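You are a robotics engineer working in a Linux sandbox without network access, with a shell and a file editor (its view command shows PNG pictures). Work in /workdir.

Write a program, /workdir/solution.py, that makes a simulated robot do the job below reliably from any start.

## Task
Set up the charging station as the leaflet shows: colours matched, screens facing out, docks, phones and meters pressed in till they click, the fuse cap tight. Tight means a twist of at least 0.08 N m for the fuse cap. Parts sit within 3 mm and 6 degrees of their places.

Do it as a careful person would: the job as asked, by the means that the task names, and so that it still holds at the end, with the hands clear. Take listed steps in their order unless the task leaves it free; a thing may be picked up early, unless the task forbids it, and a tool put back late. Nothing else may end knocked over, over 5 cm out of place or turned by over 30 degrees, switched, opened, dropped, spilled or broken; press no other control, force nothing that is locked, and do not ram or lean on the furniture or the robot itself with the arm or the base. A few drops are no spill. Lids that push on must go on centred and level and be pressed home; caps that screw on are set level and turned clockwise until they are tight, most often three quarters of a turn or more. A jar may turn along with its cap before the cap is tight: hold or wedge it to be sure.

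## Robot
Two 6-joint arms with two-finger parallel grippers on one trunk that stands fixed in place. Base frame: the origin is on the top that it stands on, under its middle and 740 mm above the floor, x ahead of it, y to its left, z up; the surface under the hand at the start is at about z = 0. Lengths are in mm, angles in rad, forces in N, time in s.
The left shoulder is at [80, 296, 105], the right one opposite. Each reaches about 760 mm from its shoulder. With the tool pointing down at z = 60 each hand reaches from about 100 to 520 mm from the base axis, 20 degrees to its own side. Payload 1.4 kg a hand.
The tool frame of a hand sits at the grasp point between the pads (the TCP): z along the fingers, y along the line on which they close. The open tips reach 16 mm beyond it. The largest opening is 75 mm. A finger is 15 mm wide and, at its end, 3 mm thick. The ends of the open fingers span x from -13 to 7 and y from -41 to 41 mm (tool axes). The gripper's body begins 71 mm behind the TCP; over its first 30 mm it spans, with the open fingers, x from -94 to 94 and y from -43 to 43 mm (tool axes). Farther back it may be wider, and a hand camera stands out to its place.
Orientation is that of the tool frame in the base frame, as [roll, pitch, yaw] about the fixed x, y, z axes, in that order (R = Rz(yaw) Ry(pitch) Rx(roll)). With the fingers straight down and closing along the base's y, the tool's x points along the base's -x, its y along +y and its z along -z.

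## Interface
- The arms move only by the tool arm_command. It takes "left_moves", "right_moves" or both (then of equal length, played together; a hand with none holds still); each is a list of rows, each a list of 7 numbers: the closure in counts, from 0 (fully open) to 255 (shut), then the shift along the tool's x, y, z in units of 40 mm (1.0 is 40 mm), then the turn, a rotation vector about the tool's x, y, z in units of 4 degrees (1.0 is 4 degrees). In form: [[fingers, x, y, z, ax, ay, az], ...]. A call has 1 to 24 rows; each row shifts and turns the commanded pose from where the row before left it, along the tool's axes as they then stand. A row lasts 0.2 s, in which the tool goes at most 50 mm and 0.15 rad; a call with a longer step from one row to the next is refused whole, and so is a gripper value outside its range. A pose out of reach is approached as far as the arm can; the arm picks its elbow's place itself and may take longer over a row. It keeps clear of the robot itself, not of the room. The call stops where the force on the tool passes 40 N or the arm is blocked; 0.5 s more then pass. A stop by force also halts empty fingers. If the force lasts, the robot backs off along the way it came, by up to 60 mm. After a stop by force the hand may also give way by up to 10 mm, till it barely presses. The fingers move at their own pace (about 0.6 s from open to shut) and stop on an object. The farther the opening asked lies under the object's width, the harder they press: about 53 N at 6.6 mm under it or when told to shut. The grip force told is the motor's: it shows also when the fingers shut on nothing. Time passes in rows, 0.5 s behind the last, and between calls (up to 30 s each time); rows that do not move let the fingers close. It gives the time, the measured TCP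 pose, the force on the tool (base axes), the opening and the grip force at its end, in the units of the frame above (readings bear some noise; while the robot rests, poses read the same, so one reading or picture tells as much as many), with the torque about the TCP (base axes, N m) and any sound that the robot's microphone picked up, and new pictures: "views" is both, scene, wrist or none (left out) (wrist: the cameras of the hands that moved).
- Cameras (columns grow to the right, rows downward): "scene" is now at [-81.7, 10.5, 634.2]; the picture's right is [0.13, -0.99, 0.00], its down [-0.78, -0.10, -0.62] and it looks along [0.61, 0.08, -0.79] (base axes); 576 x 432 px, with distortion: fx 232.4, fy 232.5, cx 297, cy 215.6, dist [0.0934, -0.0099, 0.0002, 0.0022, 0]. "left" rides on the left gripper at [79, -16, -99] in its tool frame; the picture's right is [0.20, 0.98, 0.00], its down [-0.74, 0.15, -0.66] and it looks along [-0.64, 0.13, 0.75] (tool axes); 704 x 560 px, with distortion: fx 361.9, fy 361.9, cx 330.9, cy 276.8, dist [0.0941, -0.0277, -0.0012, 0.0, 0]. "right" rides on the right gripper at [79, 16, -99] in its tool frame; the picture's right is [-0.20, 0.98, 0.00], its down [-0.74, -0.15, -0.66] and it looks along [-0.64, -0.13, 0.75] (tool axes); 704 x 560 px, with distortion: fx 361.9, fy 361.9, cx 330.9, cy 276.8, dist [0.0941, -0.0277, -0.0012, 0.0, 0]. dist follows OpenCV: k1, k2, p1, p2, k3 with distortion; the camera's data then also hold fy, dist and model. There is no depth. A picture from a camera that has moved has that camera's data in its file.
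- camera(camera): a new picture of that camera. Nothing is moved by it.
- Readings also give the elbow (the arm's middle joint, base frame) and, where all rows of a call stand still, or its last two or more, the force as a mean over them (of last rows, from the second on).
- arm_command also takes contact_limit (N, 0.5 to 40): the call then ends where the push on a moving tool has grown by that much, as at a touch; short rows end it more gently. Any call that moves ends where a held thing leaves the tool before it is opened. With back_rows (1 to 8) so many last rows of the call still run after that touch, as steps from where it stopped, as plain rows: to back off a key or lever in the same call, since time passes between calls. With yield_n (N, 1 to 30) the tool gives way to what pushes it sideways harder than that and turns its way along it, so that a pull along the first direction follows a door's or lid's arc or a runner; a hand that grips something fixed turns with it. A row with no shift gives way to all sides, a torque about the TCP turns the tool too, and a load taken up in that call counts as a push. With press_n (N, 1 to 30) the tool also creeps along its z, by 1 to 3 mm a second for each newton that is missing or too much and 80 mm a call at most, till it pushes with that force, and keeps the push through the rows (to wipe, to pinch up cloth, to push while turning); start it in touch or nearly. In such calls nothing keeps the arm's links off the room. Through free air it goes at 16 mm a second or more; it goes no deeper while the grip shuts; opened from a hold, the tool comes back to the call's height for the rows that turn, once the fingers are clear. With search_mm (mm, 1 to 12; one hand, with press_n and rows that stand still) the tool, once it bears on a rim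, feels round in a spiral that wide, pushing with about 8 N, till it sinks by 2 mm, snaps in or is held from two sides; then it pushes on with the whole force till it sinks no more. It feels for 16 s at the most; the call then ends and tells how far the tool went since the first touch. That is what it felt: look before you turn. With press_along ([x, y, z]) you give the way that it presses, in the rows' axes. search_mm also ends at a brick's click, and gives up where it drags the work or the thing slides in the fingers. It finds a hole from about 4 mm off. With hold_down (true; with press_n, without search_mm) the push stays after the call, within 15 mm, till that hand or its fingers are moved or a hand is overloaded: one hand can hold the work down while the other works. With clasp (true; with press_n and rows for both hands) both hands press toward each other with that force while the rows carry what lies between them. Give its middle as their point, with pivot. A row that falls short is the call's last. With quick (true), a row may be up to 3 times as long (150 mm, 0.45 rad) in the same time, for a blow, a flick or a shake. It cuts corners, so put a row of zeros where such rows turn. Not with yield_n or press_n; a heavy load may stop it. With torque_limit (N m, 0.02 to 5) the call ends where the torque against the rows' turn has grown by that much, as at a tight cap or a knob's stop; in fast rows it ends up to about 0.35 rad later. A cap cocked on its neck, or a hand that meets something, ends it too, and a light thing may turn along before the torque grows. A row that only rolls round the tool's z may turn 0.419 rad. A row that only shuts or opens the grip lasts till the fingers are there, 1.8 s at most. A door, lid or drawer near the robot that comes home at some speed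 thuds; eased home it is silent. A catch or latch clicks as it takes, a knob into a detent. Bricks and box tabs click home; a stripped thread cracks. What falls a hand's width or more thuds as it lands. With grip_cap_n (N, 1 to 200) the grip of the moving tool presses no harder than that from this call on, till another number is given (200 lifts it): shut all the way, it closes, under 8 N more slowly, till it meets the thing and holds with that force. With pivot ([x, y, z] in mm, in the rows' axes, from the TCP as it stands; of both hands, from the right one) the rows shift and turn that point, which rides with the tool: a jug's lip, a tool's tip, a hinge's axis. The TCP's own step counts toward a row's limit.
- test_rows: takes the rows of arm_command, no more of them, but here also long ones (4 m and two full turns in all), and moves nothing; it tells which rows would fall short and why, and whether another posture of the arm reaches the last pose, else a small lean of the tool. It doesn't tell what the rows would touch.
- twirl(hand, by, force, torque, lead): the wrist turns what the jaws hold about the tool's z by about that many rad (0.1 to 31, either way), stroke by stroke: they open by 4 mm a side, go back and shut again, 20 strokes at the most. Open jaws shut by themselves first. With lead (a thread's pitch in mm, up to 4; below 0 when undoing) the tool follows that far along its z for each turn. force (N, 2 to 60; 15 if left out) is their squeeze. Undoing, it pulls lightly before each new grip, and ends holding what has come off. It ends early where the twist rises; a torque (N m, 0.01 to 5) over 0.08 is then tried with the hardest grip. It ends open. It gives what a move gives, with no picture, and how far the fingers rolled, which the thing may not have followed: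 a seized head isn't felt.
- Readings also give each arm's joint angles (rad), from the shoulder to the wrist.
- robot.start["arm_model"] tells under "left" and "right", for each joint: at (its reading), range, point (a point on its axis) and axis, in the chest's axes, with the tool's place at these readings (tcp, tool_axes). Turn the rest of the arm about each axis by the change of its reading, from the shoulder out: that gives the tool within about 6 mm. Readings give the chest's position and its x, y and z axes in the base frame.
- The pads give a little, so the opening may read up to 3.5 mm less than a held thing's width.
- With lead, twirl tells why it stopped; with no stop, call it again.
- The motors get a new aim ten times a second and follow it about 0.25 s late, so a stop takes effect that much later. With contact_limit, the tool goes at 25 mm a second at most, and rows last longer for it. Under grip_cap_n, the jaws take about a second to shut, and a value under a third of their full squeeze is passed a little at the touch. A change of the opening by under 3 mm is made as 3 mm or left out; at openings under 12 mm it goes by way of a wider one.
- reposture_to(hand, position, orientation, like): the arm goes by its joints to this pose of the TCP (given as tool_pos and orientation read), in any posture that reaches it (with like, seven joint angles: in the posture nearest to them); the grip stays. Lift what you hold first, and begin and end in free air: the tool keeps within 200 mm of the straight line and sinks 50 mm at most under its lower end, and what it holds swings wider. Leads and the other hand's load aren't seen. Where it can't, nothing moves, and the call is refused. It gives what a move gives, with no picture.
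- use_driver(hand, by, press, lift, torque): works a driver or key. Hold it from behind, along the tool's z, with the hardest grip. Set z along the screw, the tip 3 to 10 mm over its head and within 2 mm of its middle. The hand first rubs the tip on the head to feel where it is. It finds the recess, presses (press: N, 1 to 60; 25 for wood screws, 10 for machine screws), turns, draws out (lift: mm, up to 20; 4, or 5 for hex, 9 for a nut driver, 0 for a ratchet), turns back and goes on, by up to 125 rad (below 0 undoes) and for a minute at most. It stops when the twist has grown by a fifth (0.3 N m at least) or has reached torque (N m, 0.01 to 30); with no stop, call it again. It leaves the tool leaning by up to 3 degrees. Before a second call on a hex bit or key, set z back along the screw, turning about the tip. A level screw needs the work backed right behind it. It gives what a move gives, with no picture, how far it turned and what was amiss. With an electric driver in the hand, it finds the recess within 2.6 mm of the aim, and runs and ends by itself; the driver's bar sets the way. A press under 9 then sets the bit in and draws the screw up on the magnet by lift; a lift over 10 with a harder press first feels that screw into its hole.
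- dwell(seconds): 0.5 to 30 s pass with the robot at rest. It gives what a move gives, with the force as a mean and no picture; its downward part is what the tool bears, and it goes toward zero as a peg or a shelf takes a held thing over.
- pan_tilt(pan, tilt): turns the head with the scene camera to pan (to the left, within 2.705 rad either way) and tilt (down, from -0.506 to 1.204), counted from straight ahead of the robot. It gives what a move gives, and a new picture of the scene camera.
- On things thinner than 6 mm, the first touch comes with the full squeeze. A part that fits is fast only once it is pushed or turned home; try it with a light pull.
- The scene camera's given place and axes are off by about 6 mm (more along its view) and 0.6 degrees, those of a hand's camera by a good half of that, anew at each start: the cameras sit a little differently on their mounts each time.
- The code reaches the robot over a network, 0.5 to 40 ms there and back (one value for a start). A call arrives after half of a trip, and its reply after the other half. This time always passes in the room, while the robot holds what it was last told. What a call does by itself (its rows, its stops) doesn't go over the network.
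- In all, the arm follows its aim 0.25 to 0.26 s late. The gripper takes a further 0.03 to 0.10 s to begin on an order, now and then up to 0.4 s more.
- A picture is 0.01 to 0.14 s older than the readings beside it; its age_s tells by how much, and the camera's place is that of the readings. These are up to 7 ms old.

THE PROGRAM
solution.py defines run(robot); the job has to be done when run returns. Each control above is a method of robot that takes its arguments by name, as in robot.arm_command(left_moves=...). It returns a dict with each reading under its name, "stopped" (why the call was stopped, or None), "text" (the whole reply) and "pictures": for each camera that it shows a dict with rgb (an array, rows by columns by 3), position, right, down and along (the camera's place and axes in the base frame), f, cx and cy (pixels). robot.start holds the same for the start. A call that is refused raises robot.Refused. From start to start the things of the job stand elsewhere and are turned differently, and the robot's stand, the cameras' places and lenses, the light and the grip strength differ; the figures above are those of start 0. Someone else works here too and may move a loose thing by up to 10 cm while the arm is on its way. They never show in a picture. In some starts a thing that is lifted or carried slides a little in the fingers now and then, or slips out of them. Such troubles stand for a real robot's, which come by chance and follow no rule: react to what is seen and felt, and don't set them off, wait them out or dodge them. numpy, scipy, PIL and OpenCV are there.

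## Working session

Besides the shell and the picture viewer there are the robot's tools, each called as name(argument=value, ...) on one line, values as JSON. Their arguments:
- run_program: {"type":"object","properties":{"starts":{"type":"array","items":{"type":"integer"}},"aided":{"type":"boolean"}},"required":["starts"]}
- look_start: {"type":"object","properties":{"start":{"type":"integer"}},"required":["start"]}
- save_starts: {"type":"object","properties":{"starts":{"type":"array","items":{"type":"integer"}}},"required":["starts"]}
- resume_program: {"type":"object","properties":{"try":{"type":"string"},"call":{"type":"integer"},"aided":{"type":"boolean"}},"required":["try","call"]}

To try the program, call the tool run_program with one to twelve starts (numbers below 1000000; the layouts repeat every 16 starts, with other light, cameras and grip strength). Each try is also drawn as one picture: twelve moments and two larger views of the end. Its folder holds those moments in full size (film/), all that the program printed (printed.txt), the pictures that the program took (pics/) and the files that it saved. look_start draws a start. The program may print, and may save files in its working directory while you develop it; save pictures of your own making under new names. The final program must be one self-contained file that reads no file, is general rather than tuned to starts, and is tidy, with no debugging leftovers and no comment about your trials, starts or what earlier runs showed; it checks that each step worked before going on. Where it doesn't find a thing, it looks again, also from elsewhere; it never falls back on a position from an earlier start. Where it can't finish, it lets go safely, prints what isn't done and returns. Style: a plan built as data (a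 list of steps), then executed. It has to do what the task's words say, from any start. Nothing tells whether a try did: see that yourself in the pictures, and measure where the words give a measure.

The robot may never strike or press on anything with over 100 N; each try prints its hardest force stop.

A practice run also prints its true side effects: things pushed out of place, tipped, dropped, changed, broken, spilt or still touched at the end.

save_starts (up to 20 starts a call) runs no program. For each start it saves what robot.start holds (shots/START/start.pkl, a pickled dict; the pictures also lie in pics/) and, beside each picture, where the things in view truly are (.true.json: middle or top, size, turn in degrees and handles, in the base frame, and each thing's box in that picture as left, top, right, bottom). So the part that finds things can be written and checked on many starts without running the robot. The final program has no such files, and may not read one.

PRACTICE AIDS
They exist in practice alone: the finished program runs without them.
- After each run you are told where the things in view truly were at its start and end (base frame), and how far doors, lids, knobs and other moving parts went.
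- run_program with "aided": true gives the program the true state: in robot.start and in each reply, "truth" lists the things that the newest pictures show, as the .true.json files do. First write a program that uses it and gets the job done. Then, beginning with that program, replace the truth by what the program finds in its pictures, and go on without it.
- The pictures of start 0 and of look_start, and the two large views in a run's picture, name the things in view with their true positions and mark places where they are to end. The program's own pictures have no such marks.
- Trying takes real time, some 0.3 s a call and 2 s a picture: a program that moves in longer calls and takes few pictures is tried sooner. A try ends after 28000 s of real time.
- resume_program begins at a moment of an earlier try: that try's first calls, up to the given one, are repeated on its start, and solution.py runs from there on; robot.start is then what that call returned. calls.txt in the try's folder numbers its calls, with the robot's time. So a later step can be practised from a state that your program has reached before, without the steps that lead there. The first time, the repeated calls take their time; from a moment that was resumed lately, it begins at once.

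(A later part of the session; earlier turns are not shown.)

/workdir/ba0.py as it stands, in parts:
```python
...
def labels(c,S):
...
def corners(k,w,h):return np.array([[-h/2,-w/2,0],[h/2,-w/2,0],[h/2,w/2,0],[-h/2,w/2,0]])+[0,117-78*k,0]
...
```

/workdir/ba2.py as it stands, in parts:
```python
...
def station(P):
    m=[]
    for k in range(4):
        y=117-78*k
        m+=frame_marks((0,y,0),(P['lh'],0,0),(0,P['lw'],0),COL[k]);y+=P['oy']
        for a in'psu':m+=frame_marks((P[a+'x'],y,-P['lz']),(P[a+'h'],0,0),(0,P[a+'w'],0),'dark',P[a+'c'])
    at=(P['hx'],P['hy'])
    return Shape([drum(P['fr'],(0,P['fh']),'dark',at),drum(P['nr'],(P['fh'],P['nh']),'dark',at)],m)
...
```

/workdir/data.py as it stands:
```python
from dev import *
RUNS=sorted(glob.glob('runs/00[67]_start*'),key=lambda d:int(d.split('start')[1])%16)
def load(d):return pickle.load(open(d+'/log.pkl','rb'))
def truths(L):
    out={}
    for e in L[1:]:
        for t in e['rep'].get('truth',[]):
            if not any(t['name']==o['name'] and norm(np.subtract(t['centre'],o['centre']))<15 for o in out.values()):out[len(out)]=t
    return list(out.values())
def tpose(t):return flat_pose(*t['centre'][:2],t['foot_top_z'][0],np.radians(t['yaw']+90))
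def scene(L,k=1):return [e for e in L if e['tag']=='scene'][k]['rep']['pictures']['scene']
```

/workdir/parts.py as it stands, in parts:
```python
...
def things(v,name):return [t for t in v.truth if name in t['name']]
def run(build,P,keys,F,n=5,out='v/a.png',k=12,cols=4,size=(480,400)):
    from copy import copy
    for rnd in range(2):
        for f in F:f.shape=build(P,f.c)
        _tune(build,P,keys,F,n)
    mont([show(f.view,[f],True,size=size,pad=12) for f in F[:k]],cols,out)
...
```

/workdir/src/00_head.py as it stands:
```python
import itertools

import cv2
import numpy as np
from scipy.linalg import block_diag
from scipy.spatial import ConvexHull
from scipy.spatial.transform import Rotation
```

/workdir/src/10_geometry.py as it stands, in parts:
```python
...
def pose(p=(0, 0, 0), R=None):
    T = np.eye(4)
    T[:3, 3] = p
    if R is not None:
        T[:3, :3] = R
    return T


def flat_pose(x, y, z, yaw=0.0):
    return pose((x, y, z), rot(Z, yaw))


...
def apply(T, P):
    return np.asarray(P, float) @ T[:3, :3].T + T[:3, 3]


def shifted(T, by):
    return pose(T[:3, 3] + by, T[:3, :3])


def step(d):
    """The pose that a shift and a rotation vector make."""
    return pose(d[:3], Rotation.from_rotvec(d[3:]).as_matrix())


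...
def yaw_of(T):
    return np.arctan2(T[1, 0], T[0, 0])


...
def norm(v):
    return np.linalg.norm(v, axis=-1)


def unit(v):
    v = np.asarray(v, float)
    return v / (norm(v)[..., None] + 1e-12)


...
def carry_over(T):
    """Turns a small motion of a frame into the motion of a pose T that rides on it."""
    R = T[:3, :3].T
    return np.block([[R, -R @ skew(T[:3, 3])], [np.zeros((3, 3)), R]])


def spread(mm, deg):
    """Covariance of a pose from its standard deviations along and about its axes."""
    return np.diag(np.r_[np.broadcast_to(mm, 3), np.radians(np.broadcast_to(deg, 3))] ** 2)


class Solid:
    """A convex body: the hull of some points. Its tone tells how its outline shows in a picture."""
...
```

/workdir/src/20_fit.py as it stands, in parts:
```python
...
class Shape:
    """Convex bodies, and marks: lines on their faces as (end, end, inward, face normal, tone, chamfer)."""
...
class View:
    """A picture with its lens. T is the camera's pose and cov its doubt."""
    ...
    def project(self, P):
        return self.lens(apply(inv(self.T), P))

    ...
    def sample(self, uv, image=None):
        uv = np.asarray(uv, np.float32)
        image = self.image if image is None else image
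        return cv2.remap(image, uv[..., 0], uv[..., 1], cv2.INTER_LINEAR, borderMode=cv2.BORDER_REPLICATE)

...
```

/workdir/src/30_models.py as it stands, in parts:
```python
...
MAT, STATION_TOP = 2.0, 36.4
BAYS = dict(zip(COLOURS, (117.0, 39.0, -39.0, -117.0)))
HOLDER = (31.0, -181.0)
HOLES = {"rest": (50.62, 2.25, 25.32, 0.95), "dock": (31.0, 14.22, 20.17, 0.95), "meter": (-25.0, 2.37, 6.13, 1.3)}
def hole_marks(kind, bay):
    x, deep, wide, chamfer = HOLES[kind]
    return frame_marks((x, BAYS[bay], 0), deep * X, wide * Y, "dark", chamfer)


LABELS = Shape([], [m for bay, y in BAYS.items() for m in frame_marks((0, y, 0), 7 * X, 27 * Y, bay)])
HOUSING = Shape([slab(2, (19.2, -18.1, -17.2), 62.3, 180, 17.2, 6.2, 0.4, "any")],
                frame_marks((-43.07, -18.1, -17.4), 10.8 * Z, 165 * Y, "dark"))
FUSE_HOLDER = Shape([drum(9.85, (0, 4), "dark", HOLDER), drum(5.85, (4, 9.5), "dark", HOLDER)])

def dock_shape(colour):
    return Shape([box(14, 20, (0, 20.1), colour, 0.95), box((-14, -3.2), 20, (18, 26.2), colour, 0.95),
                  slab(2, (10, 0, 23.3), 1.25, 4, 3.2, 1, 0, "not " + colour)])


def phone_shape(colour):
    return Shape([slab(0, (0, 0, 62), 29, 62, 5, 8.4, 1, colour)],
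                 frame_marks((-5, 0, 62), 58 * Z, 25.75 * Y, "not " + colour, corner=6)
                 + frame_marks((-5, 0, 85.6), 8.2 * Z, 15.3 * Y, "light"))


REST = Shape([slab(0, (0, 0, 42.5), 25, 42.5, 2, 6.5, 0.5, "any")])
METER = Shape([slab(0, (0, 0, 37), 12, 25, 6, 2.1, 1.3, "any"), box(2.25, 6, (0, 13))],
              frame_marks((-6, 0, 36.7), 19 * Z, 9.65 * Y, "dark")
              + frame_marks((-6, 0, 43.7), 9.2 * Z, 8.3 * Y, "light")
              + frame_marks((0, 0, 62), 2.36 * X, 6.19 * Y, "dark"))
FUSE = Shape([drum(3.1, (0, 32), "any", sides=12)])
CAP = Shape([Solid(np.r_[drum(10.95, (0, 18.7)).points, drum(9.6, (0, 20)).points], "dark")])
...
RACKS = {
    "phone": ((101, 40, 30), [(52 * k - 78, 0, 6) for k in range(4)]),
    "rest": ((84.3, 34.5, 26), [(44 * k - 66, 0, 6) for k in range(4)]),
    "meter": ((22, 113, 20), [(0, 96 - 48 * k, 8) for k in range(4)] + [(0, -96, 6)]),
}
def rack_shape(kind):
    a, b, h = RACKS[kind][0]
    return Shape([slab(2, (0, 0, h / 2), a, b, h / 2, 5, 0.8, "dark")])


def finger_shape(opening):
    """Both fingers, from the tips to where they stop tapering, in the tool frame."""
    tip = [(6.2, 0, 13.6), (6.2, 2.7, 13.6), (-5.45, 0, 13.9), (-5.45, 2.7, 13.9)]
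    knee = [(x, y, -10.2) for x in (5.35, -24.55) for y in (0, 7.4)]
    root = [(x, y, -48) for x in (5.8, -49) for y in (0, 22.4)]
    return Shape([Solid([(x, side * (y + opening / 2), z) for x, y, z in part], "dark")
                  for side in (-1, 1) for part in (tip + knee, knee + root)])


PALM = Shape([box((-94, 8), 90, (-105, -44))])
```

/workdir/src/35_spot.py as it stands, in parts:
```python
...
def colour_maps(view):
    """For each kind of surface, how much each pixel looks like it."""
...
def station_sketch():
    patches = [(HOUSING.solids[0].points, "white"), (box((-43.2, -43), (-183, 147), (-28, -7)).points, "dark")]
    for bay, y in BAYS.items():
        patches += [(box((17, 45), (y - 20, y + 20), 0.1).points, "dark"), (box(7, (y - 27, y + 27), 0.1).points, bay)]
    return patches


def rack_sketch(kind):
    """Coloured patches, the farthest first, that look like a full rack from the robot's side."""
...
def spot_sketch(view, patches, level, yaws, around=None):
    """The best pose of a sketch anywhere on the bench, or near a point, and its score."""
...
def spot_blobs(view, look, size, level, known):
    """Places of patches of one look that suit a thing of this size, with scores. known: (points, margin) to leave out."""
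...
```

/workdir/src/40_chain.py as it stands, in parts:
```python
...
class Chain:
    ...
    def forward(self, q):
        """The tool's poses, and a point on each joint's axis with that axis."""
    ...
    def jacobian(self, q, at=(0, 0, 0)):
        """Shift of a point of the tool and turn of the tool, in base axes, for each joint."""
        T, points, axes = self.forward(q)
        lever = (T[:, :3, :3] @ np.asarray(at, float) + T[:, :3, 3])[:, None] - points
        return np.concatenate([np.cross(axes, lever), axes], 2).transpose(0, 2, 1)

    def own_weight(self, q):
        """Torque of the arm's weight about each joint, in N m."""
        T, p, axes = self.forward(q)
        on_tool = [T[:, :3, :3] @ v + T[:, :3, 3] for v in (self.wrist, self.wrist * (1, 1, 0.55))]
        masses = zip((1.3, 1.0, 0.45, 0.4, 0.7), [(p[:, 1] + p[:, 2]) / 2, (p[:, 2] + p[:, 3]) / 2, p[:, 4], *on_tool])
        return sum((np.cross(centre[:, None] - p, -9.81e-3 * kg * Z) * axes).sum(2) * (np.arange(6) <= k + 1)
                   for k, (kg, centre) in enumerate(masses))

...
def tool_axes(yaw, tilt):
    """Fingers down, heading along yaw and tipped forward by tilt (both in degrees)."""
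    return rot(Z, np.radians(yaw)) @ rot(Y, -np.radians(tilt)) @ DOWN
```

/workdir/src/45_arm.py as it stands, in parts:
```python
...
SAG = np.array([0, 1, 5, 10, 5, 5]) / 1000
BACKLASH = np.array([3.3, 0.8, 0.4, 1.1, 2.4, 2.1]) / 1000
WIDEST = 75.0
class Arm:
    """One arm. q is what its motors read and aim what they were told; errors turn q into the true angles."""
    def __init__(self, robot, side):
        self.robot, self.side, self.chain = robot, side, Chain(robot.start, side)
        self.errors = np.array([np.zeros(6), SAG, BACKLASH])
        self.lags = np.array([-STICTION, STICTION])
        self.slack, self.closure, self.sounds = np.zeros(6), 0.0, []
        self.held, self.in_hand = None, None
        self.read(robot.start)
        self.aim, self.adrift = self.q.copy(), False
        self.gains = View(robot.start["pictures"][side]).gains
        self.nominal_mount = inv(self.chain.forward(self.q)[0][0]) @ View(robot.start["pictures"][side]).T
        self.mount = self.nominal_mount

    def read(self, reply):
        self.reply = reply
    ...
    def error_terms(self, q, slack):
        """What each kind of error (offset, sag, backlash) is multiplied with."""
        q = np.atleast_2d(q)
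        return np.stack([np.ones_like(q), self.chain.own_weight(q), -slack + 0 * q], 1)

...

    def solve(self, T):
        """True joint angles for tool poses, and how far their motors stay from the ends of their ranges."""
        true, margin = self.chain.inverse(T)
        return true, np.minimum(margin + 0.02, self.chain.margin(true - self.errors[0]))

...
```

View /workdir/v/a.png

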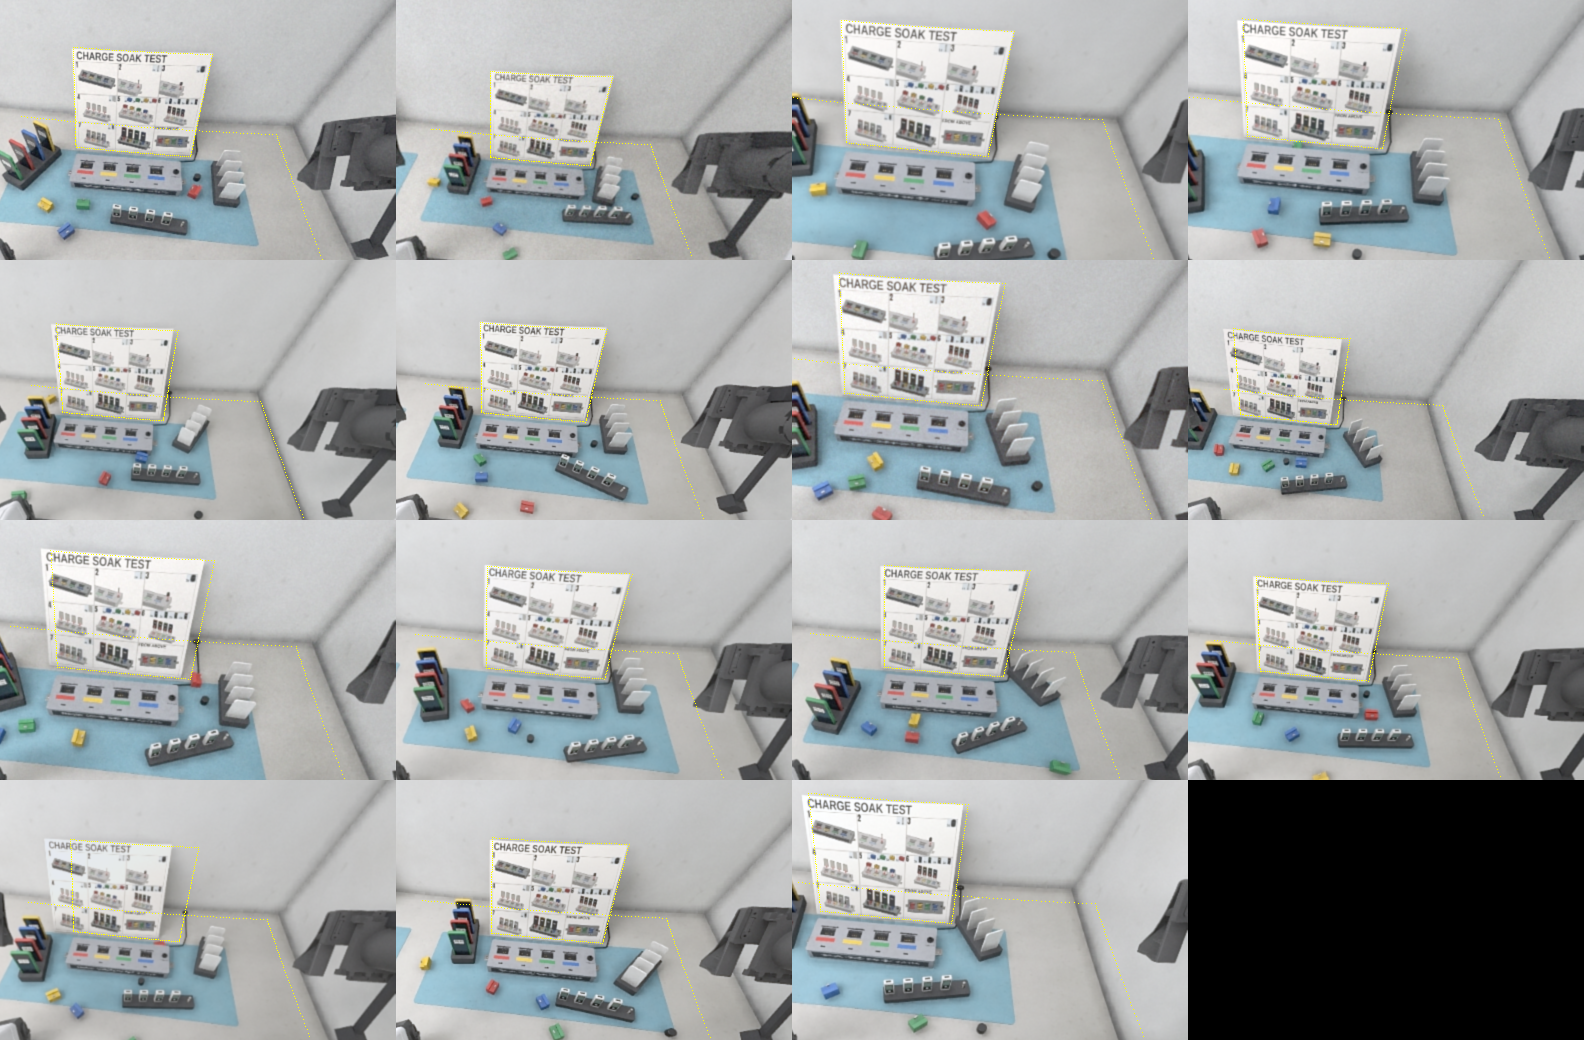

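```bash
cd /workdir && df -h . | tail -1
cat > src/50_survey.py <<'E'

# ---------------------------------------------------------------- calibration

ERROR_DOUBT = np.array([[45, 40, 30, 45, 45, 70], [0.1, 1.5, 2.5, 6, 6, 3], [1.2, 1, 1, 1.2, 1.2, 1.2], [2.5, 2, 2.5, 4, 4, 4]]) / 1000
HEAD_DOUBT, HEAD_TURN = spread((5, 5, 9), 0.6), spread(1.0, 0.15)


class Survey:
    """A Kalman filter over the errors of both arms and of the head camera, and over the poses of all things."""

    def __init__(self, arms, things):
        self.arms, self.things, self.head = arms, things, np.zeros(6)
        self.cov = block_diag(*map(self.first_doubt, arms), HEAD_DOUBT, np.zeros((6 * len(things),) * 2))
        sizes = [ERROR_DOUBT.size] * len(arms) + [6] * (len(things) + 1)
        self.slot = {key: np.arange(end - size, end) for key, size, end in zip([*arms, None, *things], sizes, np.cumsum(sizes))}
        self.last = {arm: arm.q for arm in arms}

    @staticmethod
    def first_doubt(arm):
        """The joints may be far off, but in such a way that the fingertips are not."""
        cov = np.diag(ERROR_DOUBT.ravel() ** 2)
        H = np.tile(arm.chain.jacobian(arm.q)[0, :3], 4) * arm.error_terms(arm.q, 0.0).ravel()
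        return cov - cov @ H.T @ np.linalg.solve(H @ cov @ H.T + 7 ** 2 * np.eye(3), H @ cov)

    def put(self, thing, T, cov, on=None):
        """Starts afresh with a thing at T, give or take cov. It shares the doubt of what it stands on."""
        own, base = self.slot[thing], self.slot[on]
        A = carry_over(inv(on.T) @ T) if on else np.zeros((6, 6))
        shared = A @ self.cov[base]
        self.cov[own], self.cov[:, own] = shared, shared.T
        self.cov[np.ix_(own, own)] = shared[:, base] @ A.T + cov
        thing.T = T

    def view(self, picture, arm=None):
        """A view from the head or an arm as it stands. The arm's local error fades with the way that it has gone."""
        view = View(picture, arm.gains if arm else None)
        view.arm = arm
        if arm:
            local, keep = self.slot[arm][-6:], 0.93 * np.exp(-norm(arm.q - self.last[arm]) / 0.6)
            self.cov[local] *= keep
            self.cov[:, local] *= keep
            self.cov[local, local] += (1 - keep ** 2) * ERROR_DOUBT[-1] ** 2
            arm.errors[-1] *= keep
            view.q, view.terms, self.last[arm] = arm.q, arm.error_terms(arm.q, arm.slack)[0], arm.q
        else:
            self.cov[np.ix_(self.slot[None], self.slot[None])] += HEAD_TURN
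        self.locate(view)
        return view

    def locate(self, view):
        """Sets the view's pose, and how it moves with each of its errors."""
        arm = view.arm
        if not arm:
            view.T, view.slopes = view.read @ step(self.head), np.eye(6)
            return
        true = view.q + (view.terms * arm.errors).sum(0)
        tool = arm.chain.forward(true)[0][0]
        view.T = tool @ arm.mount
        J = block_diag(view.T[:3, :3].T, view.T[:3, :3].T) @ arm.chain.jacobian(true, arm.mount[:3, 3])[0]
        view.slopes = np.tile(J, 4) * view.terms.ravel()
        view.blinds = [(shape, tool @ T, grow) for shape, T, grow in arm.blinds()]

    def slopes(self, view, thing):
        """How the pose that a thing has in a view changes with the unknowns."""
        H = np.zeros((6, len(self.cov)))
        H[:, self.slot[view.arm]] = -carry_over(inv(view.T) @ thing.T) @ view.slopes
        H[:, self.slot[thing]] = np.eye(6)
        return H

    def doubt(self, view, thing):
        H = self.slopes(view, thing)
        return H @ self.cov @ H.T

    def sway(self, thing, against):
        """The doubt in mm of a thing's place on the bench, measured from another."""
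        H = np.c_[np.eye(6), -carry_over(inv(against.T) @ thing.T)][:2]
        both = np.r_[self.slot[thing], self.slot[against]]
        return np.sqrt(abs(np.trace(H @ self.cov[np.ix_(both, both)] @ H.T)))

    def learn(self, view, thing, fit):
        weight = np.linalg.solve(np.eye(6) + fit.info @ thing.roughness, fit.info)
        seen, done = inv(view.T) @ fit.T, np.zeros(len(self.cov))
        for _ in range(3):
            H = self.slopes(view, thing)
            gain = self.cov @ H.T @ np.linalg.solve(np.eye(6) + weight @ H @ self.cov @ H.T, weight)
            change = gain @ (gap(thing.T, view.T @ seen) + H @ done) - done
            done += change
            self.head = self.head + change[self.slot[None]]
            for arm in self.arms:
                arm.errors = arm.errors + change[self.slot[arm]].reshape(-1, 6)
            for other in self.things:
                other.T = None if other.T is None else other.T @ step(change[self.slot[other]])
            self.locate(view)
        self.cov -= gain @ H @ self.cov
        self.cov = (self.cov + self.cov.T) / 2
E
cat > src/55_room.py <<'E'

# ---------------------------------------------------------------- things, seats and free space

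FREE = 14.0


def block(x, y, z, T=np.eye(4)):
    """A box between the given bounds, as the pose of its middle and its half sizes."""
    low, high = np.array([x, y, z], float).T
    return T @ pose((low + high) / 2), (high - low) / 2


def depth_in(P, T, half):
    """How far points lie outside a box (below 0: inside)."""
    d = abs((P - T[:3, 3].astype(P.dtype)) @ T[:3, :3].astype(P.dtype)) - half.astype(P.dtype)
    out = np.maximum(d, 0)
    return np.sqrt(np.einsum("...k,...k", out, out)) + np.minimum(np.maximum(np.maximum(d[..., 0], d[..., 1]), d[..., 2]), 0)


def skin(T, half, spacing, radius=0.0):
    """Balls (x, y, z, radius) over the surface of a box."""
    grid = np.array(list(itertools.product(*[np.linspace(-1, 1, int(2 * h / spacing) + 2) for h in half])))
    P = apply(T, grid[abs(grid).max(1) == 1] * half)
    return np.c_[P, np.full(len(P), radius)]


def hand_balls(side, opening):
    """Groups of balls that cover a hand: each finger, the body and the camera."""
    finger = []
    for z in np.arange(14.5, -60, -4.5):
        far = np.interp(-z, (-14.5, 10.2, 48, 60), (-7, -25, -49, -57))
        thick, spare = np.interp(-z, (-14.5, 10.2, 48, 60), (3, 7.5, 23, 26)), np.interp(-z, (0, 60), (0, 2))
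        finger += [(x, thick + opening / 2, z, spare) for x in np.linspace(far, 6.3, int((6.3 - far) / 7) + 2)]
        finger += [(x, opening / 2, z, 0) for x in (far, 6.3)]
    body = skin(*block((-89, 3), (-38, 38), (-100, -68)), 13, 9)
    camera = np.array([87, -16 if side == "left" else 16, -108, 26.0])
    stalk = np.linspace((-20, 0, -130, 15), camera - (0, 0, 0, 11), 7)
    motor = [(-44, 0, z, 42) for z in (-115, -140, -166)]
    return [np.array(finger), np.array(finger) * (1, -1, 1, 1), body, np.r_[[camera], stalk, motor]]


class Thing:
    """Anything on the bench. T is its pose (None while its place is unknown) and seat what it stands in."""

    def __init__(self, name, kind, shape):
        self.name, self.kind, self.shape = name, kind, shape
        self.T = self.seat = None
        self.blocks = [block(*np.c_[solid.points.min(0), solid.points.max(0)]) for solid in shape.solids]
        self.corners = np.concatenate([solid.points for solid in shape.solids])
        self.middle = (self.corners.min(0) + self.corners.max(0)) / 2
        self.radius = norm(self.corners - self.middle).max()
        self.balls = np.concatenate([skin(T, half, self.radius / 8 + 2) for T, half in self.blocks])
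        self.roughness = spread(0.1, 0.06) if kind == "station" else spread(0.3, np.degrees(0.3 / self.radius))


class Seat:
    """A place for a part on a base thing (None: the bench). The part sinks in by depth and needs a push to click."""

    def __init__(self, base, offset, depth=0.0, play=spread((1.5, 1.5, 0.5), (1, 1, 3)), push=0.0):
        self.base, self.offset, self.depth, self.play, self.push = base, offset, depth, play, push

    @property
    def T(self):
        return self.base.T @ self.offset if self.base else self.offset


class Room:
    """What an arm has to keep off. The fixed parts are given from the station, which stands among them."""

    AROUND_STATION = [block((-900, 900), (-900, 900), (-200, -STATION_TOP + MAT)),
                      block((330, 500), (-900, 900), (-50, 900)), block((-900, 500), (-800, -630), (-50, 900)),
                      block((0, 120), (-275, 900), (0, 310), pose((140, 0, -36), rot(Y, np.radians(32)))),
                      block((-250, 330), (520, 900), (-50, 70)), block((5, 35), (-218, 182), (-40, -26))]
    AROUND_ROBOT = [block((-130, 55), (-50, 50), (0, 700)), block((10, 105), (255, 345), (0, 140)),
                    block((10, 105), (-345, -255), (0, 140))]

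    def __init__(self, arm, others, things, survey):
        self.arm, station = arm, things[0]
        self.blocks = [(None, station.T @ T, half) for T, half in self.AROUND_STATION]
        self.blocks += [(None, T, half) for T, half in self.AROUND_ROBOT]
        self.blocks += [(None, *block((-100, 115), (-70, 70), (-215, 20), other.tool)) for other in others]
        for thing in things:
            if thing.T is not None:
                grow = np.clip(1.5 * survey.sway(thing, station) - 3, 0, 20) * np.array([1, 1, 0.2])
                self.blocks += [(thing, thing.T @ T, half + grow) for T, half in thing.blocks]

    def distance(self, T, balls, without=(), limit=40.0):
        """How far a group of balls, at each of the poses T, stays from everything (up to a limit)."""
        out = np.full(len(T), limit)
        middle = (balls[:, :3].min(0) + balls[:, :3].max(0)) / 2
        centres, size = T[:, :3, :3] @ middle + T[:, :3, 3], (norm(balls[:, :3] - middle) + balls[:, 3]).max()
        P = (balls[:, :3] @ T[:, :3, :3].transpose(0, 2, 1) + T[:, None, :3, 3]).astype(np.float32)
        for thing, place, half in self.blocks:
            if thing is None or thing not in without:
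                near = depth_in(centres, place, half) < size + out
                if near.any():
                    out[near] = np.minimum(out[near], (depth_in(P[near], place, half) - balls[:, 3]).min(1))
        return out

    def clearance(self, q, opening, load=None, without=()):
        """How far the arm stays from everything. load: a part and its pose in the hand."""
        T, joints, _ = self.arm.chain.forward(q)
        without = (*without, load[0]) if load else without
        out = np.min([self.distance(T, balls, without) for balls in hand_balls(self.arm.side, opening)], 0)
        links = np.stack([joints[:, 2], (joints[:, 2] + joints[:, 3]) / 2, joints[:, 3], joints[:, 4]], 1)
        out = np.minimum(out, np.min([depth_in(links, place, half) for _, place, half in self.blocks], (0, 2)) - 42)
        return np.minimum(out, self.distance(T @ load[1], load[0].balls, without)) if load else out

    def way_out(self, T, opening, load=None, rise=0.0, least=1.0):
        """Tool poses that lead from T, first straight up by rise, into free air; None where there are none."""
        start = shifted(T, rise * Z)
        if rise:
            q, margin = self.arm.solve([shifted(T, h * Z) for h in np.linspace(0, rise, 4)])
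            if margin.min() < 0.01 or self.clearance(q, opening, without=load[:1] if load else ()).min() < least:
                return None
        back = unit((T[:3, 0] - T[:3, 2]) * (1, 1, 0))
        ways = unit([Z, Z + 0.5 * back, -T[:3, 2], Z + 1.2 * back, 0.3 * Z + back])
        lengths = np.arange(0, 130, 6.0)
        q, margin = self.arm.solve([shifted(start, way * length) for way in ways for length in lengths])
        clear = np.where(margin > 0.01, self.clearance(q, opening, load), -9).reshape(len(ways), -1)
        fine = np.minimum.accumulate(clear, 1) >= np.minimum(least, clear[:, :1] - 0.3)
        cost = np.where(fine & (clear > FREE + 2), lengths + 8 * np.arange(len(ways))[:, None], np.inf)
        way, length = np.unravel_index(cost.argmin(), cost.shape)
        return [start, shifted(start, ways[way] * lengths[length])] if np.isfinite(cost.min()) and clear[0, 0] > least - 3 else None

    def passable(self, a, b, opening, load, least):
        count = int(travel(a, b) / 14) + 2
        return all(self.clearance(np.linspace(a, b, count)[part], opening, load).min() > least
                   for part in (slice(count // 2 % 6, None, 6), slice(None)))

    def path(self, a, b, opening, load=None):
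        """Joint angles that lead from a to b through free air, by at most two corners; None where there are none."""
        least = min(FREE, self.clearance([a, b], opening, load).min() - 2)
        if self.passable(a, b, opening, load, least):
            return [b]
        chance, count = np.random.default_rng(0), 260
        T = self.arm.chain.forward(a + (b - a) * chance.uniform(-0.2, 1.2, (count, 1)).clip(0, 1))[0]
        T[:, :3, 3] += chance.normal((-0.6, 0, 1), 0.9, (count, 3)) * chance.uniform(20, 110, (count, 1))
        q, margin = self.arm.solve(T)
        q = np.r_[q[margin > 0.03], self.arm.parked + chance.normal(0, 0.3, (30, 6))]
        q = q[(self.clearance(q, opening, load) > FREE + 8) & (self.arm.chain.margin(q) > 0.03)]
        q = q[np.argsort(travel(a, q) + travel(q, b))]
        first, last = [], []
        for corner in q[:90]:
            ends = [self.passable(corner, end, opening, load, least) for end in (a, b)]
            if all(ends):
                return [corner, b]
            pairs = [(corner, other) for other in last if ends[0]] + [(other, corner) for other in first if ends[1]]
            for one, two in sorted(pairs, key=lambda pair: travel(*pair))[:3]:
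                if self.passable(one, two, opening, load, least):
                    return [one, two, b]
            first, last = first + [corner] * ends[0], last + [corner] * ends[1]
        return None


def travel(a, b):
    """Roughly how far the hand goes between two sets of joint angles, in mm."""
    return norm((b - a) * (450, 420, 380, 260, 200, 130))
E
cat > src/60_route.py <<'E'

# ---------------------------------------------------------------- choosing grips

PINCH = np.array([-1.0, 0.0, 6.0])

# For each kind of part: the points where it is pinched, the best tilt of the hand, and its width
# across y and across x where it may be gripped that way.
HANDLING = {
    "fuse": ([(0, 0, 27)], 25, 6.3, None), "cap": ([(0, 0, 13)], 20, 22, None),
    "rest": ([(0, 0, 68), (0, 0, 54)], 24, 50, None), "dock": ([(0, 0, 20), (-4, 0, 20)], 32, 40, 28),
    "phone": ([(0, 0, 102), (0, 0, 88), (0, 0, 74)], 24, 58, None), "meter": ([(0, 0, 48)], 32, 24, None),
}
ROUND = ("fuse", "cap")


class Grip:
    """A way for one arm to hold a part: T is the tool's pose in the part's frame."""

    def __init__(self, arm, T, width, cost):
        self.arm, self.T, self.width, self.cost = arm, T, width, cost
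        self.opening = min(width + 11, WIDEST)


def grips_for(kind, arm):
    points, best, wide, deep = HANDLING[kind]
    headings = range(0, 360, 15) if kind in ROUND else range(0, 360, 90 if deep else 180)
    grips = []
    for heading, tilt, (k, point) in itertools.product(headings, range(0, 70, 4), enumerate(points)):
        T = pose(point, tool_axes(heading, tilt)) @ pose(-PINCH)
        width = deep if deep and heading % 180 else wide
        grips.append(Grip(arm, T, width, ((tilt - best) / 25) ** 2 + 0.1 * k + 0.3 * (width != wide)))
    return grips


def foot_in_sight(grip):
    """Whether the hand's camera sees the foot of a part that is held this way, and what lies just under it."""
    Q = apply(inv(grip.arm.mount) @ inv(grip.T), (0, 0, -8))
    return -Q[1] / Q[2] < 0.68


class Router:
    """Finds the grips, and places for a change of grip, by which a part gets from where it is into a seat."""

    def __init__(self, part, rooms):
        self.part, self.rooms = part, rooms
        self.grips = [grip for arm in rooms for grip in grips_for(part.kind, arm)]
        self.poses = np.array([grip.T for grip in self.grips])

    def reach_costs(self, T, seat):
        """For each grip on the part at T: a cost that grows near the ends of the arm's reach."""
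        cost = np.full(len(self.grips), np.inf)
        for arm in self.rooms:
            these = np.array([grip.arm is arm for grip in self.grips])
            tools = T @ self.poses[these]
            raised = tools.copy()
            raised[:, 2, 3] += seat.depth + 15
            margin = np.minimum(arm.solve(tools)[1], arm.solve(raised)[1])
            cost[these] = np.where(margin > 0.04, np.exp(-margin / 0.12), np.inf)
        return cost

    def crowding(self, T, seat, usable):
        """For each usable grip on the part at T: a cost that grows as the open hand nears other things."""
        cost = np.full(len(self.grips), np.inf)
        for arm, opening in {(grip.arm, grip.opening) for grip in self.grips}:
            these = usable & np.array([grip.arm is arm and grip.opening == opening for grip in self.grips])
            if these.any():
                clear = self.rooms[arm].clearance(arm.solve(T @ self.poses[these])[0], opening, without=[self.part])
                cost[these] = np.where(clear > 1.0, 1.5 * np.exp(-clear / 4), np.inf)
        if seat.base and seat is not self.part.seat:
            cost += [0 if foot_in_sight(grip) else 2.5 for grip in self.grips]
        return cost

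    def open_to(self, T, seat, grip):
        """Whether the hand gets to and from the part at T, both empty and loaded."""
        room = self.rooms[grip.arm].with_thing(self.part, T)
        return bool(room.way_out(T @ grip.T, grip.opening)
                    and room.way_out(T @ grip.T, grip.width, (self.part, inv(grip.T)), seat.depth + 5))

    def route(self, goals, stages=(), hops=1):
        """The cheapest list of (grip, seat) that ends in one of the goal seats, or None."""
        seats = [self.part.seat, *goals, *stages]
        poses = [self.part.T] + [seat.T for seat in seats[1:]]
        costs = np.array([self.reach_costs(T, seat) for T, seat in zip(poses, seats)])
        own = np.array([grip.cost for grip in self.grips])
        looked, opened = set(), set()
        for _ in range(400):
            legs = self.cheapest(costs, own, len(goals), hops)
            if legs is None:
                return None
            visits = [(at, g) for g, *ends in legs for at in ends]
            fresh = [at for at, _ in visits if at not in looked]
            if fresh:
                costs[fresh[0]] += self.crowding(poses[fresh[0]], seats[fresh[0]], np.isfinite(costs[fresh[0]]))
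                looked.add(fresh[0])
                continue
            for at, g in visits:
                if (at, g) not in opened and not self.open_to(poses[at], seats[at], self.grips[g]):
                    costs[at, g] = np.inf
                    break
                opened.add((at, g))
            else:
                return [(self.grips[g], seats[end]) for g, _, end in legs]
        return None

    @staticmethod
    def cheapest(costs, own, goals, hops):
        """Legs (grip, from, to) of the cheapest way from place 0 to one of the places 1 to goals."""
        so_far, history = np.r_[0, np.full(len(costs) - 1, np.inf)], []
        for _ in range(hops):
            picks = so_far[:, None] + costs + own
            puts = picks.min(0) + costs
            history.append((picks.argmin(0), puts.argmin(1)))
            so_far = puts.min(1)
            at, best = 1 + so_far[1:1 + goals].argmin(), so_far[1:1 + goals].min()
            so_far[:1 + goals] = np.inf
        if not np.isfinite(best):
            return None
        legs = []
        for origins, grips in history[::-1]:
            legs.insert(0, (grips[at], origins[grips[at]], at))
            at = legs[0][1]
        return legs
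E
python - <<'E'
s=open('/workdir/src/55_room.py').read()
s=s.replace('''    def distance(self, T, balls''','''    def with_thing(self, thing, T):
        """The same room with one thing elsewhere."""
        room = copy.copy(self)
        room.blocks = [b for b in self.blocks if b[0] is not thing] + [(thing, T @ B, half) for B, half in thing.blocks]
        return room

    def distance(self, T, balls''')
s=s.replace("def hand_balls(side","@functools.lru_cache\ndef hand_balls(side").replace("hand_balls(self.arm.side, opening)","hand_balls(self.arm.side, round(opening))")
open('/workdir/src/55_room.py','w').write(s)
s=open('/workdir/src/00_head.py').read()
s=s.replace("import itertools","import copy\nimport functools\nimport itertools")
open('/workdir/src/00_head.py','w').write(s)
s=open('/workdir/src/45_arm.py').read()
s=s.replace("np.array([np.zeros(6), SAG, BACKLASH])","np.array([np.zeros(6), SAG, BACKLASH, np.zeros(6)])")
s=s.replace('"""What each kind of error (offset, sag, backlash) is multiplied with."""','"""What each kind of error (offset, sag, backlash, local rest) is multiplied with."""')
s=s.replace("self.chain.own_weight(q), -slack + 0 * q], 1)","self.chain.own_weight(q), -slack + 0 * q, np.ones_like(q)], 1)")
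s=s.replace("""        self.mount = self.nominal_mount
""","""        self.mount = self.nominal_mount
        self.parked = self.solve(pose((230, 340 if side == "left" else -340, 270), tool_axes(0, 45)))[0][0]
""")
s=s.replace('''    def solve(self, T):''','''    def blinds(self):
        """What hides things from the hand's camera, as (shape, pose in the hand, margin)."""
        hand = [(finger_shape(round(self.opening)) + PALM, np.eye(4), 1.5)]
        return hand + [(self.held.shape, self.in_hand, 1.5)] if self.held else hand

    def solve(self, T):''')
open('/workdir/src/45_arm.py','w').write(s)
s=open('/workdir/src/30_models.py').read()
s=s.replace("def finger_shape","@functools.lru_cache\ndef finger_shape")
s=s.replace('''

def dock_shape''','''STATION = LABELS + HOUSING + FUSE_HOLDER + Shape([], [m for bay in BAYS for kind in HOLES for m in hole_marks(kind, bay)])


def dock_shape''')
open('/workdir/src/30_models.py','w').write(s)
E
python - <<'E'
from data import *
for d in RUNS[:15]:
    tr=truths(load(d));print(d[-7:],[(t['name'][:5],*map(int,t['centre'][:2]),int(t['yaw']+90)) for t in tr if 'dock' in t['name'] or 'fuse' in t['name']])
LAY=pickle.load(open('layouts.pkl','rb'));print(LAY[RUNS[0]].keys())
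import json
for t in json.load(open('shots/15/pics/000_scene.true.json')) if os.path.exists('shots/15/pics/000_scene.true.json') else []:print(t if not isinstance(t,dict) else (t['name'],t['centre'],t['yaw']))
E
ls shots/15 shots/15/pics
```

```text
/dev/vda        252G  2.2G   79G   3% /
_start0 [('red d', 384, -199, 64), ('yello', 280, 263, 153), ('green', 298, 149, 3), ('blue ', 200, 181, 229), ('fuse', 251, -152, -4)]
_start1 [('red d', 316, 146, 26), ('yello', 382, 362, -3), ('green', 128, 36, 35), ('blue ', 210, 80, -28), ('fuse', 302, -341, 4)]
_start2 [('fuse', 211, -220, 13), ('red d', 275, -136, -49), ('yello', 317, 302, 15), ('green', 159, 158, 83), ('blue ', 99, 143, 248)]
_start3 [('fuse', 313, -188, 9), ('red d', 200, 158, -59), ('yello', 212, 5, 179), ('green', 511, 110, 92), ('blue ', 296, 140, 90)]
_start4 [('red d', 248, 97, 253), ('yello', 618, 392, 53), ('blue ', 346, -21, 167), ('fuse ', 157, -201, 198), ('green', 154, 361, 193), ('fuse', 283, -199, 2)]
_start5 [('red d', 157, 0, 176), ('yello', 121, 197, 144), ('green', 312, 180, -44), ('blue ', 243, 160, 8), ('fuse', 246, -284, -22)]
_start6 [('fuse', 243, -192, -5), ('red d', 158, 90, -24), ('yello', 302, 131, 128), ('green', 236, 166, 199), ('blue ', 204, 244, 216)]
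_start7 [('red d', 345, 387, -76), ('yello', 269, 304, -82), ('green', 300, 191, 227), ('blue ', 327, 74, 183), ('fuse', 268, -74, 13)]
start24 [('red d', 486, -163, -89), ('yello', 245, 152, 267), ('green', 266, 298, 193), ('blue ', 230, 367, 267), ('fuse', 285, -225, 21)]
start25 [('red d', 368, 201, -46), ('yello', 264, 167, 117), ('green', 89, 77, 199), ('blue ', 308, 42, 249), ('fuse', 287, -314, 16)]
start26 [('fuse', 341, -269, 27), ('red d', 264, 41, -1), ('yello', 324, 40, 81), ('green', 216, -357, -11), ('blue ', 281, 175, -30)]
start27 [('red d', 379, -150, 183), ('yello', 138, 1, 26), ('green', 321, 225, 265), ('blue ', 272, 103, 221), ('fuse', 294, -252, 7)]
start28 [('red d', 509, -72, 14), ('yello', 243, 264, 216), ('green', 113, -2, 225), ('blue ', 199, 177, 140), ('fuse', 277, -168, 6)]
start29 [('red d', 299, 123, 253), ('yello', 366, 370, 97), ('green', 171, -85, 116), ('blue ', 264, -41, 119), ('fuse', 258, -291, -7)]
start30 [('red d', 308, 533, 65), ('green', 191, 24, 38), ('blue ', 256, 260, 34), ('fuse ', 194, -131, -49), ('yello', 154, 453, 163), ('fuse', 303, -84, 12)]
dict_keys(['S', 'phone', 'rest', 'meter', 'red', 'yellow', 'green', 'blue', 'dark'])
time_s
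things
shots/15:
pics
start.pkl

shots/15/pics:
000_left.json
000_left.png
000_left.true.json
000_right.json
000_right.png
000_right.true.json
000_scene.json
000_scene.png
000_scene.true.json
```

```bash
cd /workdir && python - <<'E'
s=open('/workdir/src/30_models.py').read()
s=s.replace('''

def dock_shape''','''LEAFLET = Shape([Solid([(x + back, y, z) for x, z in ((0, 0), (160, 258)) for y in (-213, 213) for back in (0, 2)], "light")])


def dock_shape''')
open('/workdir/src/30_models.py','w').write(s)
s=open('/workdir/src/55_room.py').read()
s=s.replace('''                      block((0, 120), (-275, 900), (0, 310), pose((140, 0, -36), rot(Y, np.radians(32)))),
                      block((-250, 330), (520, 900), (-50, 70)), block((5, 35), (-218, 182), (-40, -26))]''','''                      block((-250, 330), (520, 900), (-50, 70)), block((130, 330), (500, 900), (-50, 230)),
                      block((5, 35), (-218, 182), (-40, -26))]''')
s=s.replace('''        self.corners = np.conc''','''        if kind == "leaflet":
            self.blocks = [block((-3, 60), (-218, 218), (0, 306), pose(R=rot(Y, np.radians(31.8))))]
        self.corners = np.conc''')
open('/workdir/src/55_room.py','w').write(s)
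E
cat > src/65_bench.py <<'E'

# ---------------------------------------------------------------- keeping track of the bench

SLOT_PLAY = {"phone": spread((0.8, 0.8, 0.3), (0.7, 2, 1)), "rest": spread((0.8, 0.8, 0.3), (0.7, 2.5, 1)),
             "meter": spread((1.2, 1.2, 0.5), (5, 5, 4)), "fuse": spread((0.6, 0.6, 0.3), (3, 3, 0.1))}
SNUG = spread((0.25, 0.25, 0.6), (0.4, 0.8, 0.5))
BENCH_TOP = 1.2


class Trouble(Exception):
    """Something did not go as planned."""


def level_doubt(mm, yaw):
    """The doubt of something that stands level on the bench."""
    return spread((mm, mm, 1.0), (0.7, 0.7, yaw))


class Bench:
    """The things of the job and their seats, found and followed in pictures."""

    def __init__(self, robot):
        self.robot, self.arms = robot, [Arm(robot, side) for side in ("left", "right")]
        self.station, self.leaflet = Thing("station", "station", STATION), Thing("leaflet", "leaflet", LEAFLET)
        self.racks = {kind: Thing(kind + " rack", "rack", rack_shape(kind)) for kind in RACKS}
        self.fuse, self.cap = Thing("fuse", "fuse", FUSE), Thing("fuse cap", "cap", CAP)
        self.rests = [Thing("back rest", "rest", REST) for _ in BAYS]
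        self.meters = [Thing("meter", "meter", METER) for _ in BAYS]
        self.docks = {bay: Thing(bay + " dock", "dock", dock_shape(bay)) for bay in BAYS}
        self.phones = {bay: Thing(bay + " phone", "phone", phone_shape(bay)) for bay in BAYS}
        stock = {"phone": self.phones.values(), "rest": self.rests, "meter": [*self.meters, self.fuse]}
        self.things = [self.station, self.leaflet, *self.racks.values(), self.cap, *self.docks.values(),
                       *itertools.chain(*stock.values())]
        for kind, parts in stock.items():
            (_, _, top), feet = RACKS[kind]
            for part, foot in zip(parts, feet):
                part.seat = Seat(self.racks[kind], pose(foot), top - foot[2], SLOT_PLAY[part.kind])
        self.seats = {"fuse": Seat(self.station, pose((*HOLDER, -3)), 12.5, spread((0.3, 0.3, 6), (1, 1, 0.1))),
                      "cap": Seat(self.station, pose((*HOLDER, 8)), 12, spread((0.3, 0.3, 3), (1, 1, 0.1)))}
        for bay, y in BAYS.items():
            for kind, depth, push in (("rest", 10, 0), ("dock", 8, 25), ("meter", 12, 25)):
                self.seats[kind, bay] = Seat(self.station, pose((HOLES[kind][0], y, -depth)), depth, SNUG, push)
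            self.seats["phone", bay] = Seat(self.docks[bay], pose((10, 0, 20.1)), 6.4, SNUG, 25)
        self.survey = Survey(self.arms, self.things)

    def room(self, arm):
        return Room(arm, [other for other in self.arms if other is not arm], self.things, self.survey)

    def put(self, thing, T, cov):
        """Notes that a thing stands on the bench at T, with all that is in it."""
        self.survey.put(thing, T, cov)
        for part in self.things:
            if part.seat and part.seat.base is thing:
                self.seat(part, part.seat)
        if thing.kind in HANDLING:
            thing.seat = Seat(None, T)

    def seat(self, part, seat):
        part.seat = seat
        self.survey.put(part, seat.T, seat.play, seat.base)

    def others(self, thing):
        return [(other.shape, other.T, min(1.5 + self.survey.sway(other, thing) / 2, 6)) for other in self.things
                if other is not thing and other.T is not None]

    def see(self, view, thing):
        """Looks for a thing where it is believed to be, and learns from it if it is there."""
        if thing.T is None:
            return False
        doubt = self.survey.doubt(view, thing)
        fit = Fit(view, thing.shape, thing.T, 2 * doubt + 4 * thing.roughness, self.others(thing))
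        if np.trace(doubt[:3, :3]) > 30 and fit.support > 0.5:
            fit = Fit(view, thing.shape, fit.T, 0.2 * doubt + 4 * thing.roughness, self.others(thing))
        return self.accept(view, thing, fit)

    def accept(self, view, thing, fit):
        count, support = {"station": (120, 0.8), "rack": (60, 0.7), "leaflet": (60, 0.5)}.get(thing.kind, (20, 0.65))
        good = fit.count >= count and fit.support >= support
        if good:
            self.survey.learn(view, thing, fit)
        return good

    def head_view(self, pan=0.12, tilt=1.0):
        return self.survey.view(self.robot.pan_tilt(pan=pan, tilt=tilt)["pictures"]["scene"])

    def hand_view(self, arm):
        """A view from the hand, from its last move if that took one, set right by the station if it shows."""
        if arm.side not in (arm.reply.get("pictures") or {}):
            arm.reply = {**arm.reply, "pictures": self.robot.camera(camera=arm.side)["pictures"]}
        view = self.survey.view(arm.reply["pictures"][arm.side], arm)
        view.holds_part = arm.held is not None and self.see_held(view)
        view.shows_station = self.see(view, self.station)
        return view

    def see_held(self, view):
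        """Measures how the part sits in the hand."""
        arm = view.arm
        tool = view.T @ inv(arm.mount)
        loose = carry_over(arm.in_hand @ pose(apply(inv(arm.in_hand), PINCH))) 
        back = carry_over(inv(pose(PINCH)) @ arm.in_hand)
        held, view.blinds = view.blinds[1:], view.blinds[:1]
        others = [(thing.shape, thing.T, 1.0) for thing in self.things if thing.T is not None]
        for play in (spread((1.2, 0.7, 1.2), (1.2, 2, 1.5)), spread((4, 1, 4), (2, 8, 3))):
            fit = Fit(view, arm.held.shape, tool @ arm.in_hand, back @ play @ back.T, others)
            if fit.count >= 15 and fit.support > 0.7:
                arm.in_hand = inv(tool) @ fit.T
                self.survey.locate(view)
                return True
        view.blinds += held
        return False

    def mount_camera(self, arm):
        """Finds where the camera sits on the hand, from the fingers in its picture."""
        view = View(arm.reply["pictures"][arm.side], arm.gains)
        view.T, view.blinds = arm.nominal_mount, [(PALM, np.eye(4), 0)]
        A = carry_over(inv(view.T))
        fit = Fit(view, finger_shape(round(arm.opening)), np.eye(4), A @ spread((2, 2, 4), 0.3) @ A.T)
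        if fit.support > arm.mount_support:
            arm.mount, arm.mount_support = inv(fit.T) @ arm.nominal_mount, fit.support

    def spot_station(self, view):
        """Finds the station in a view that may be far off, first by its coloured labels."""
        around = None if self.station.T is None else self.station.T[:3, 3]
        score, T = spot_sketch(view, station_sketch(), STATION_TOP, (-8, 0, 8), around)
        if score < 0.3:
            return False
        if around is None:
            self.survey.put(self.station, T, spread((40, 40, 0.3), (0.1, 0.1, 5)))
        doubt = self.survey.doubt(view, self.station) * 0.5
        for shape, share in ((LABELS, 1), (STATION, 0.3), (STATION, 0.05)):
            fit = Fit(view, shape, T, doubt * share, self.others(self.station))
            T = fit.T
        found = self.accept(view, self.station, fit)
        if not found and around is None:
            self.station.T = None
        return found

    def spot_rack(self, view, kind):
        rack = self.racks[kind]
        score, T = spot_sketch(view, rack_sketch(kind), MAT, range(-40, 41, 20), None if rack.T is None else rack.T[:3, 3])
        if score > 0.3:
            self.put(rack, T, level_doubt(12, 4))
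            self.see(view, rack)
        return score > 0.3

    def blobs(self, view, part):
        """Places on the bench where the view shows something that may be the part, the likeliest first."""
        known = [(apply(thing.T, solid.points), 4 if thing.kind == "station" else 9) for thing in self.things
                 if thing.T is not None and thing is not part and thing.kind not in ("leaflet", "dock")
                 for solid in thing.shape.solids]
        known.append((apply(self.leaflet.T, [(x, y, z) for x, z in ((14, 23), (160, 258)) for y in (-213, 213)]), 0))
        look, size = ("dark", 23) if part.kind == "cap" else (part.name.split()[0], 38)
        return [(score, spot) for score, spot in spot_blobs(view, look, size, 14, known)
                if -600 < spot[1] - self.station.T[1, 3] < 500]

    def identify(self, view, part, spot):
        """Fits a loose part to a blob, trying every way round. Says whether one way is clearly the right one."""
        self.put(part, flat_pose(*spot[:2], BENCH_TOP), level_doubt(7, 0.1 if part.kind in ROUND else 14))
        doubt, others = self.survey.doubt(view, part), self.others(part)
        fits = [Fit(view, part.shape, part.T @ pose(R=rot(Z, yaw)), doubt, others)
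                for yaw in np.radians(range(0, 360, 360 if part.kind in ROUND else 30))]
        best = max(fits, key=lambda fit: fit.support)
        rival = max([fit.support for fit in fits if abs(gap(best.T, fit.T)[5]) > 0.5], default=0)
        if best.support < max(0.75, rival + 0.05) or best.seen < 0.4:
            return False
        self.put(part, flat_pose(*best.T[:2, 3], BENCH_TOP, yaw_of(best.T)), level_doubt(7, 0.1 if part.kind in ROUND else 5))
        return self.accept(view, part, best)

    def sort_phones(self, view):
        """Tells by their colours which phone stands in which slot of the rack."""
        seats = [phone.seat for phone in self.phones.values()]
        rim = [(x, y, z) for x, z in ((0, 124), (-5, 122)) for y in range(-20, 21, 4)]
        pixels = [view.project(apply(seat.T, rim))[None] for seat in seats]
        shares = np.array([[view.sample(uv, colour_maps(view)[bay]).mean() for uv in pixels] for bay in BAYS])
        order = max(itertools.permutations(range(len(BAYS))), key=lambda slots: shares[range(len(BAYS)), slots].sum())
        for phone, slot in zip(self.phones.values(), order):
            self.seat(phone, seats[slot])
        return shares[range(len(BAYS)), order].min() > 0.25
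E
sed -i '/loose = carry_over(arm.in_hand/d' src/65_bench.py
sed -i 's/        self.mount = self.nominal_mount$/        self.mount, self.mount_support = self.nominal_mount, 0.5/' src/45_arm.py
cat > t.py <<'E'
from data import *
LAY=pickle.load(open('layouts.pkl','rb'))
ims=[]
for d in RUNS:
    L=load(d)
    class R:start=L[0]['rep']
    b=Bench(R);t0=time.time();v=b.survey.view(scene(L));ok=b.spot_station(v)
    b.survey.put(b.leaflet,b.station.T@pose((145,0,-36)),spread((4,45,1),(.3,1,1)),b.station)
    ok2=b.see(v,b.leaflet);o=[]
    for k in RACKS:
        b.spot_rack(v,k);o.append(np.r_[(b.racks[k].T-LAY[d][k])[:2,3],np.degrees(yaw_of(b.racks[k].T)-yaw_of(LAY[d][k]))].round())
    print(d[-7:],ok,(b.station.T-LAY[d]['S'])[:2,3].round(),ok2,apply(inv(b.station.T),b.leaflet.T[:3,3]).round(),*o,b.sort_phones(v),[round(p.seat.offset[0,3]) for p in b.phones.values()],'%.1f'%(time.time()-t0))
    o=[]
    for p in [b.cap,*b.docks.values()]:
        bl=b.blobs(v,p);T=LAY[d]['dark' if p is b.cap else p.name.split()[0]]
        T=T if np.ndim(T)==1 else T[:3,3]
        o.append(' '.join('%.2f/%d'%(s,norm(x[:2]-T[:2])) for s,x in bl[:2]))
    print('    ',' | '.join(o))
E
python t.py
```

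```text
_start0 True [ 1. 17.] True [143. -34. -36.] [-6. 19.  2.] [ 5. 15. -1.] [ 1. 11.  1.] True [-26, 78, -78, 26] 3.1
     1.00/2 0.23/144 | 0.83/12 | 0.74/10 | 0.76/11 | 0.87/9
_start1 True [-3. 13.] True [147. -33. -36.] [-10.  12.   3.] [-3. 10. -0.] [-4. 10.  0.] True [-26, 78, -78, 26] 2.8
     0.98/4 0.39/214 | 0.78/10 | 0.77/14 | 0.78/10 | 0.74/10
_start2 True [11. -2.] True [145. -27. -36.] [ 9. -2.  1.] [ 8. -3. -1.] [ 16. -28.   0.] True [-26, 78, -78, 26] 3.8
     0.94/1 0.27/459 | 0.87/10 | 0.72/8 | 0.76/9 | 0.85/9
_start3 True [9. 2.] True [141. -18. -36.] [7. 3. 3.] [ 8. -1. -2.] [8. 0. 1.] True [-26, 78, -78, 26] 3.5Traceback (most recent call last):
  File "/workdir/t.py", line 15, in <module>
    bl=b.blobs(v,p);T=LAY[d]['dark' if p is b.cap else p.name.split()[0]]
                      ~~~~~~^^^^^^^^^^^^^^^^^^^^^^^^^^^^^^^^^^^^^^^^^^^^^
KeyError: 'green'
```

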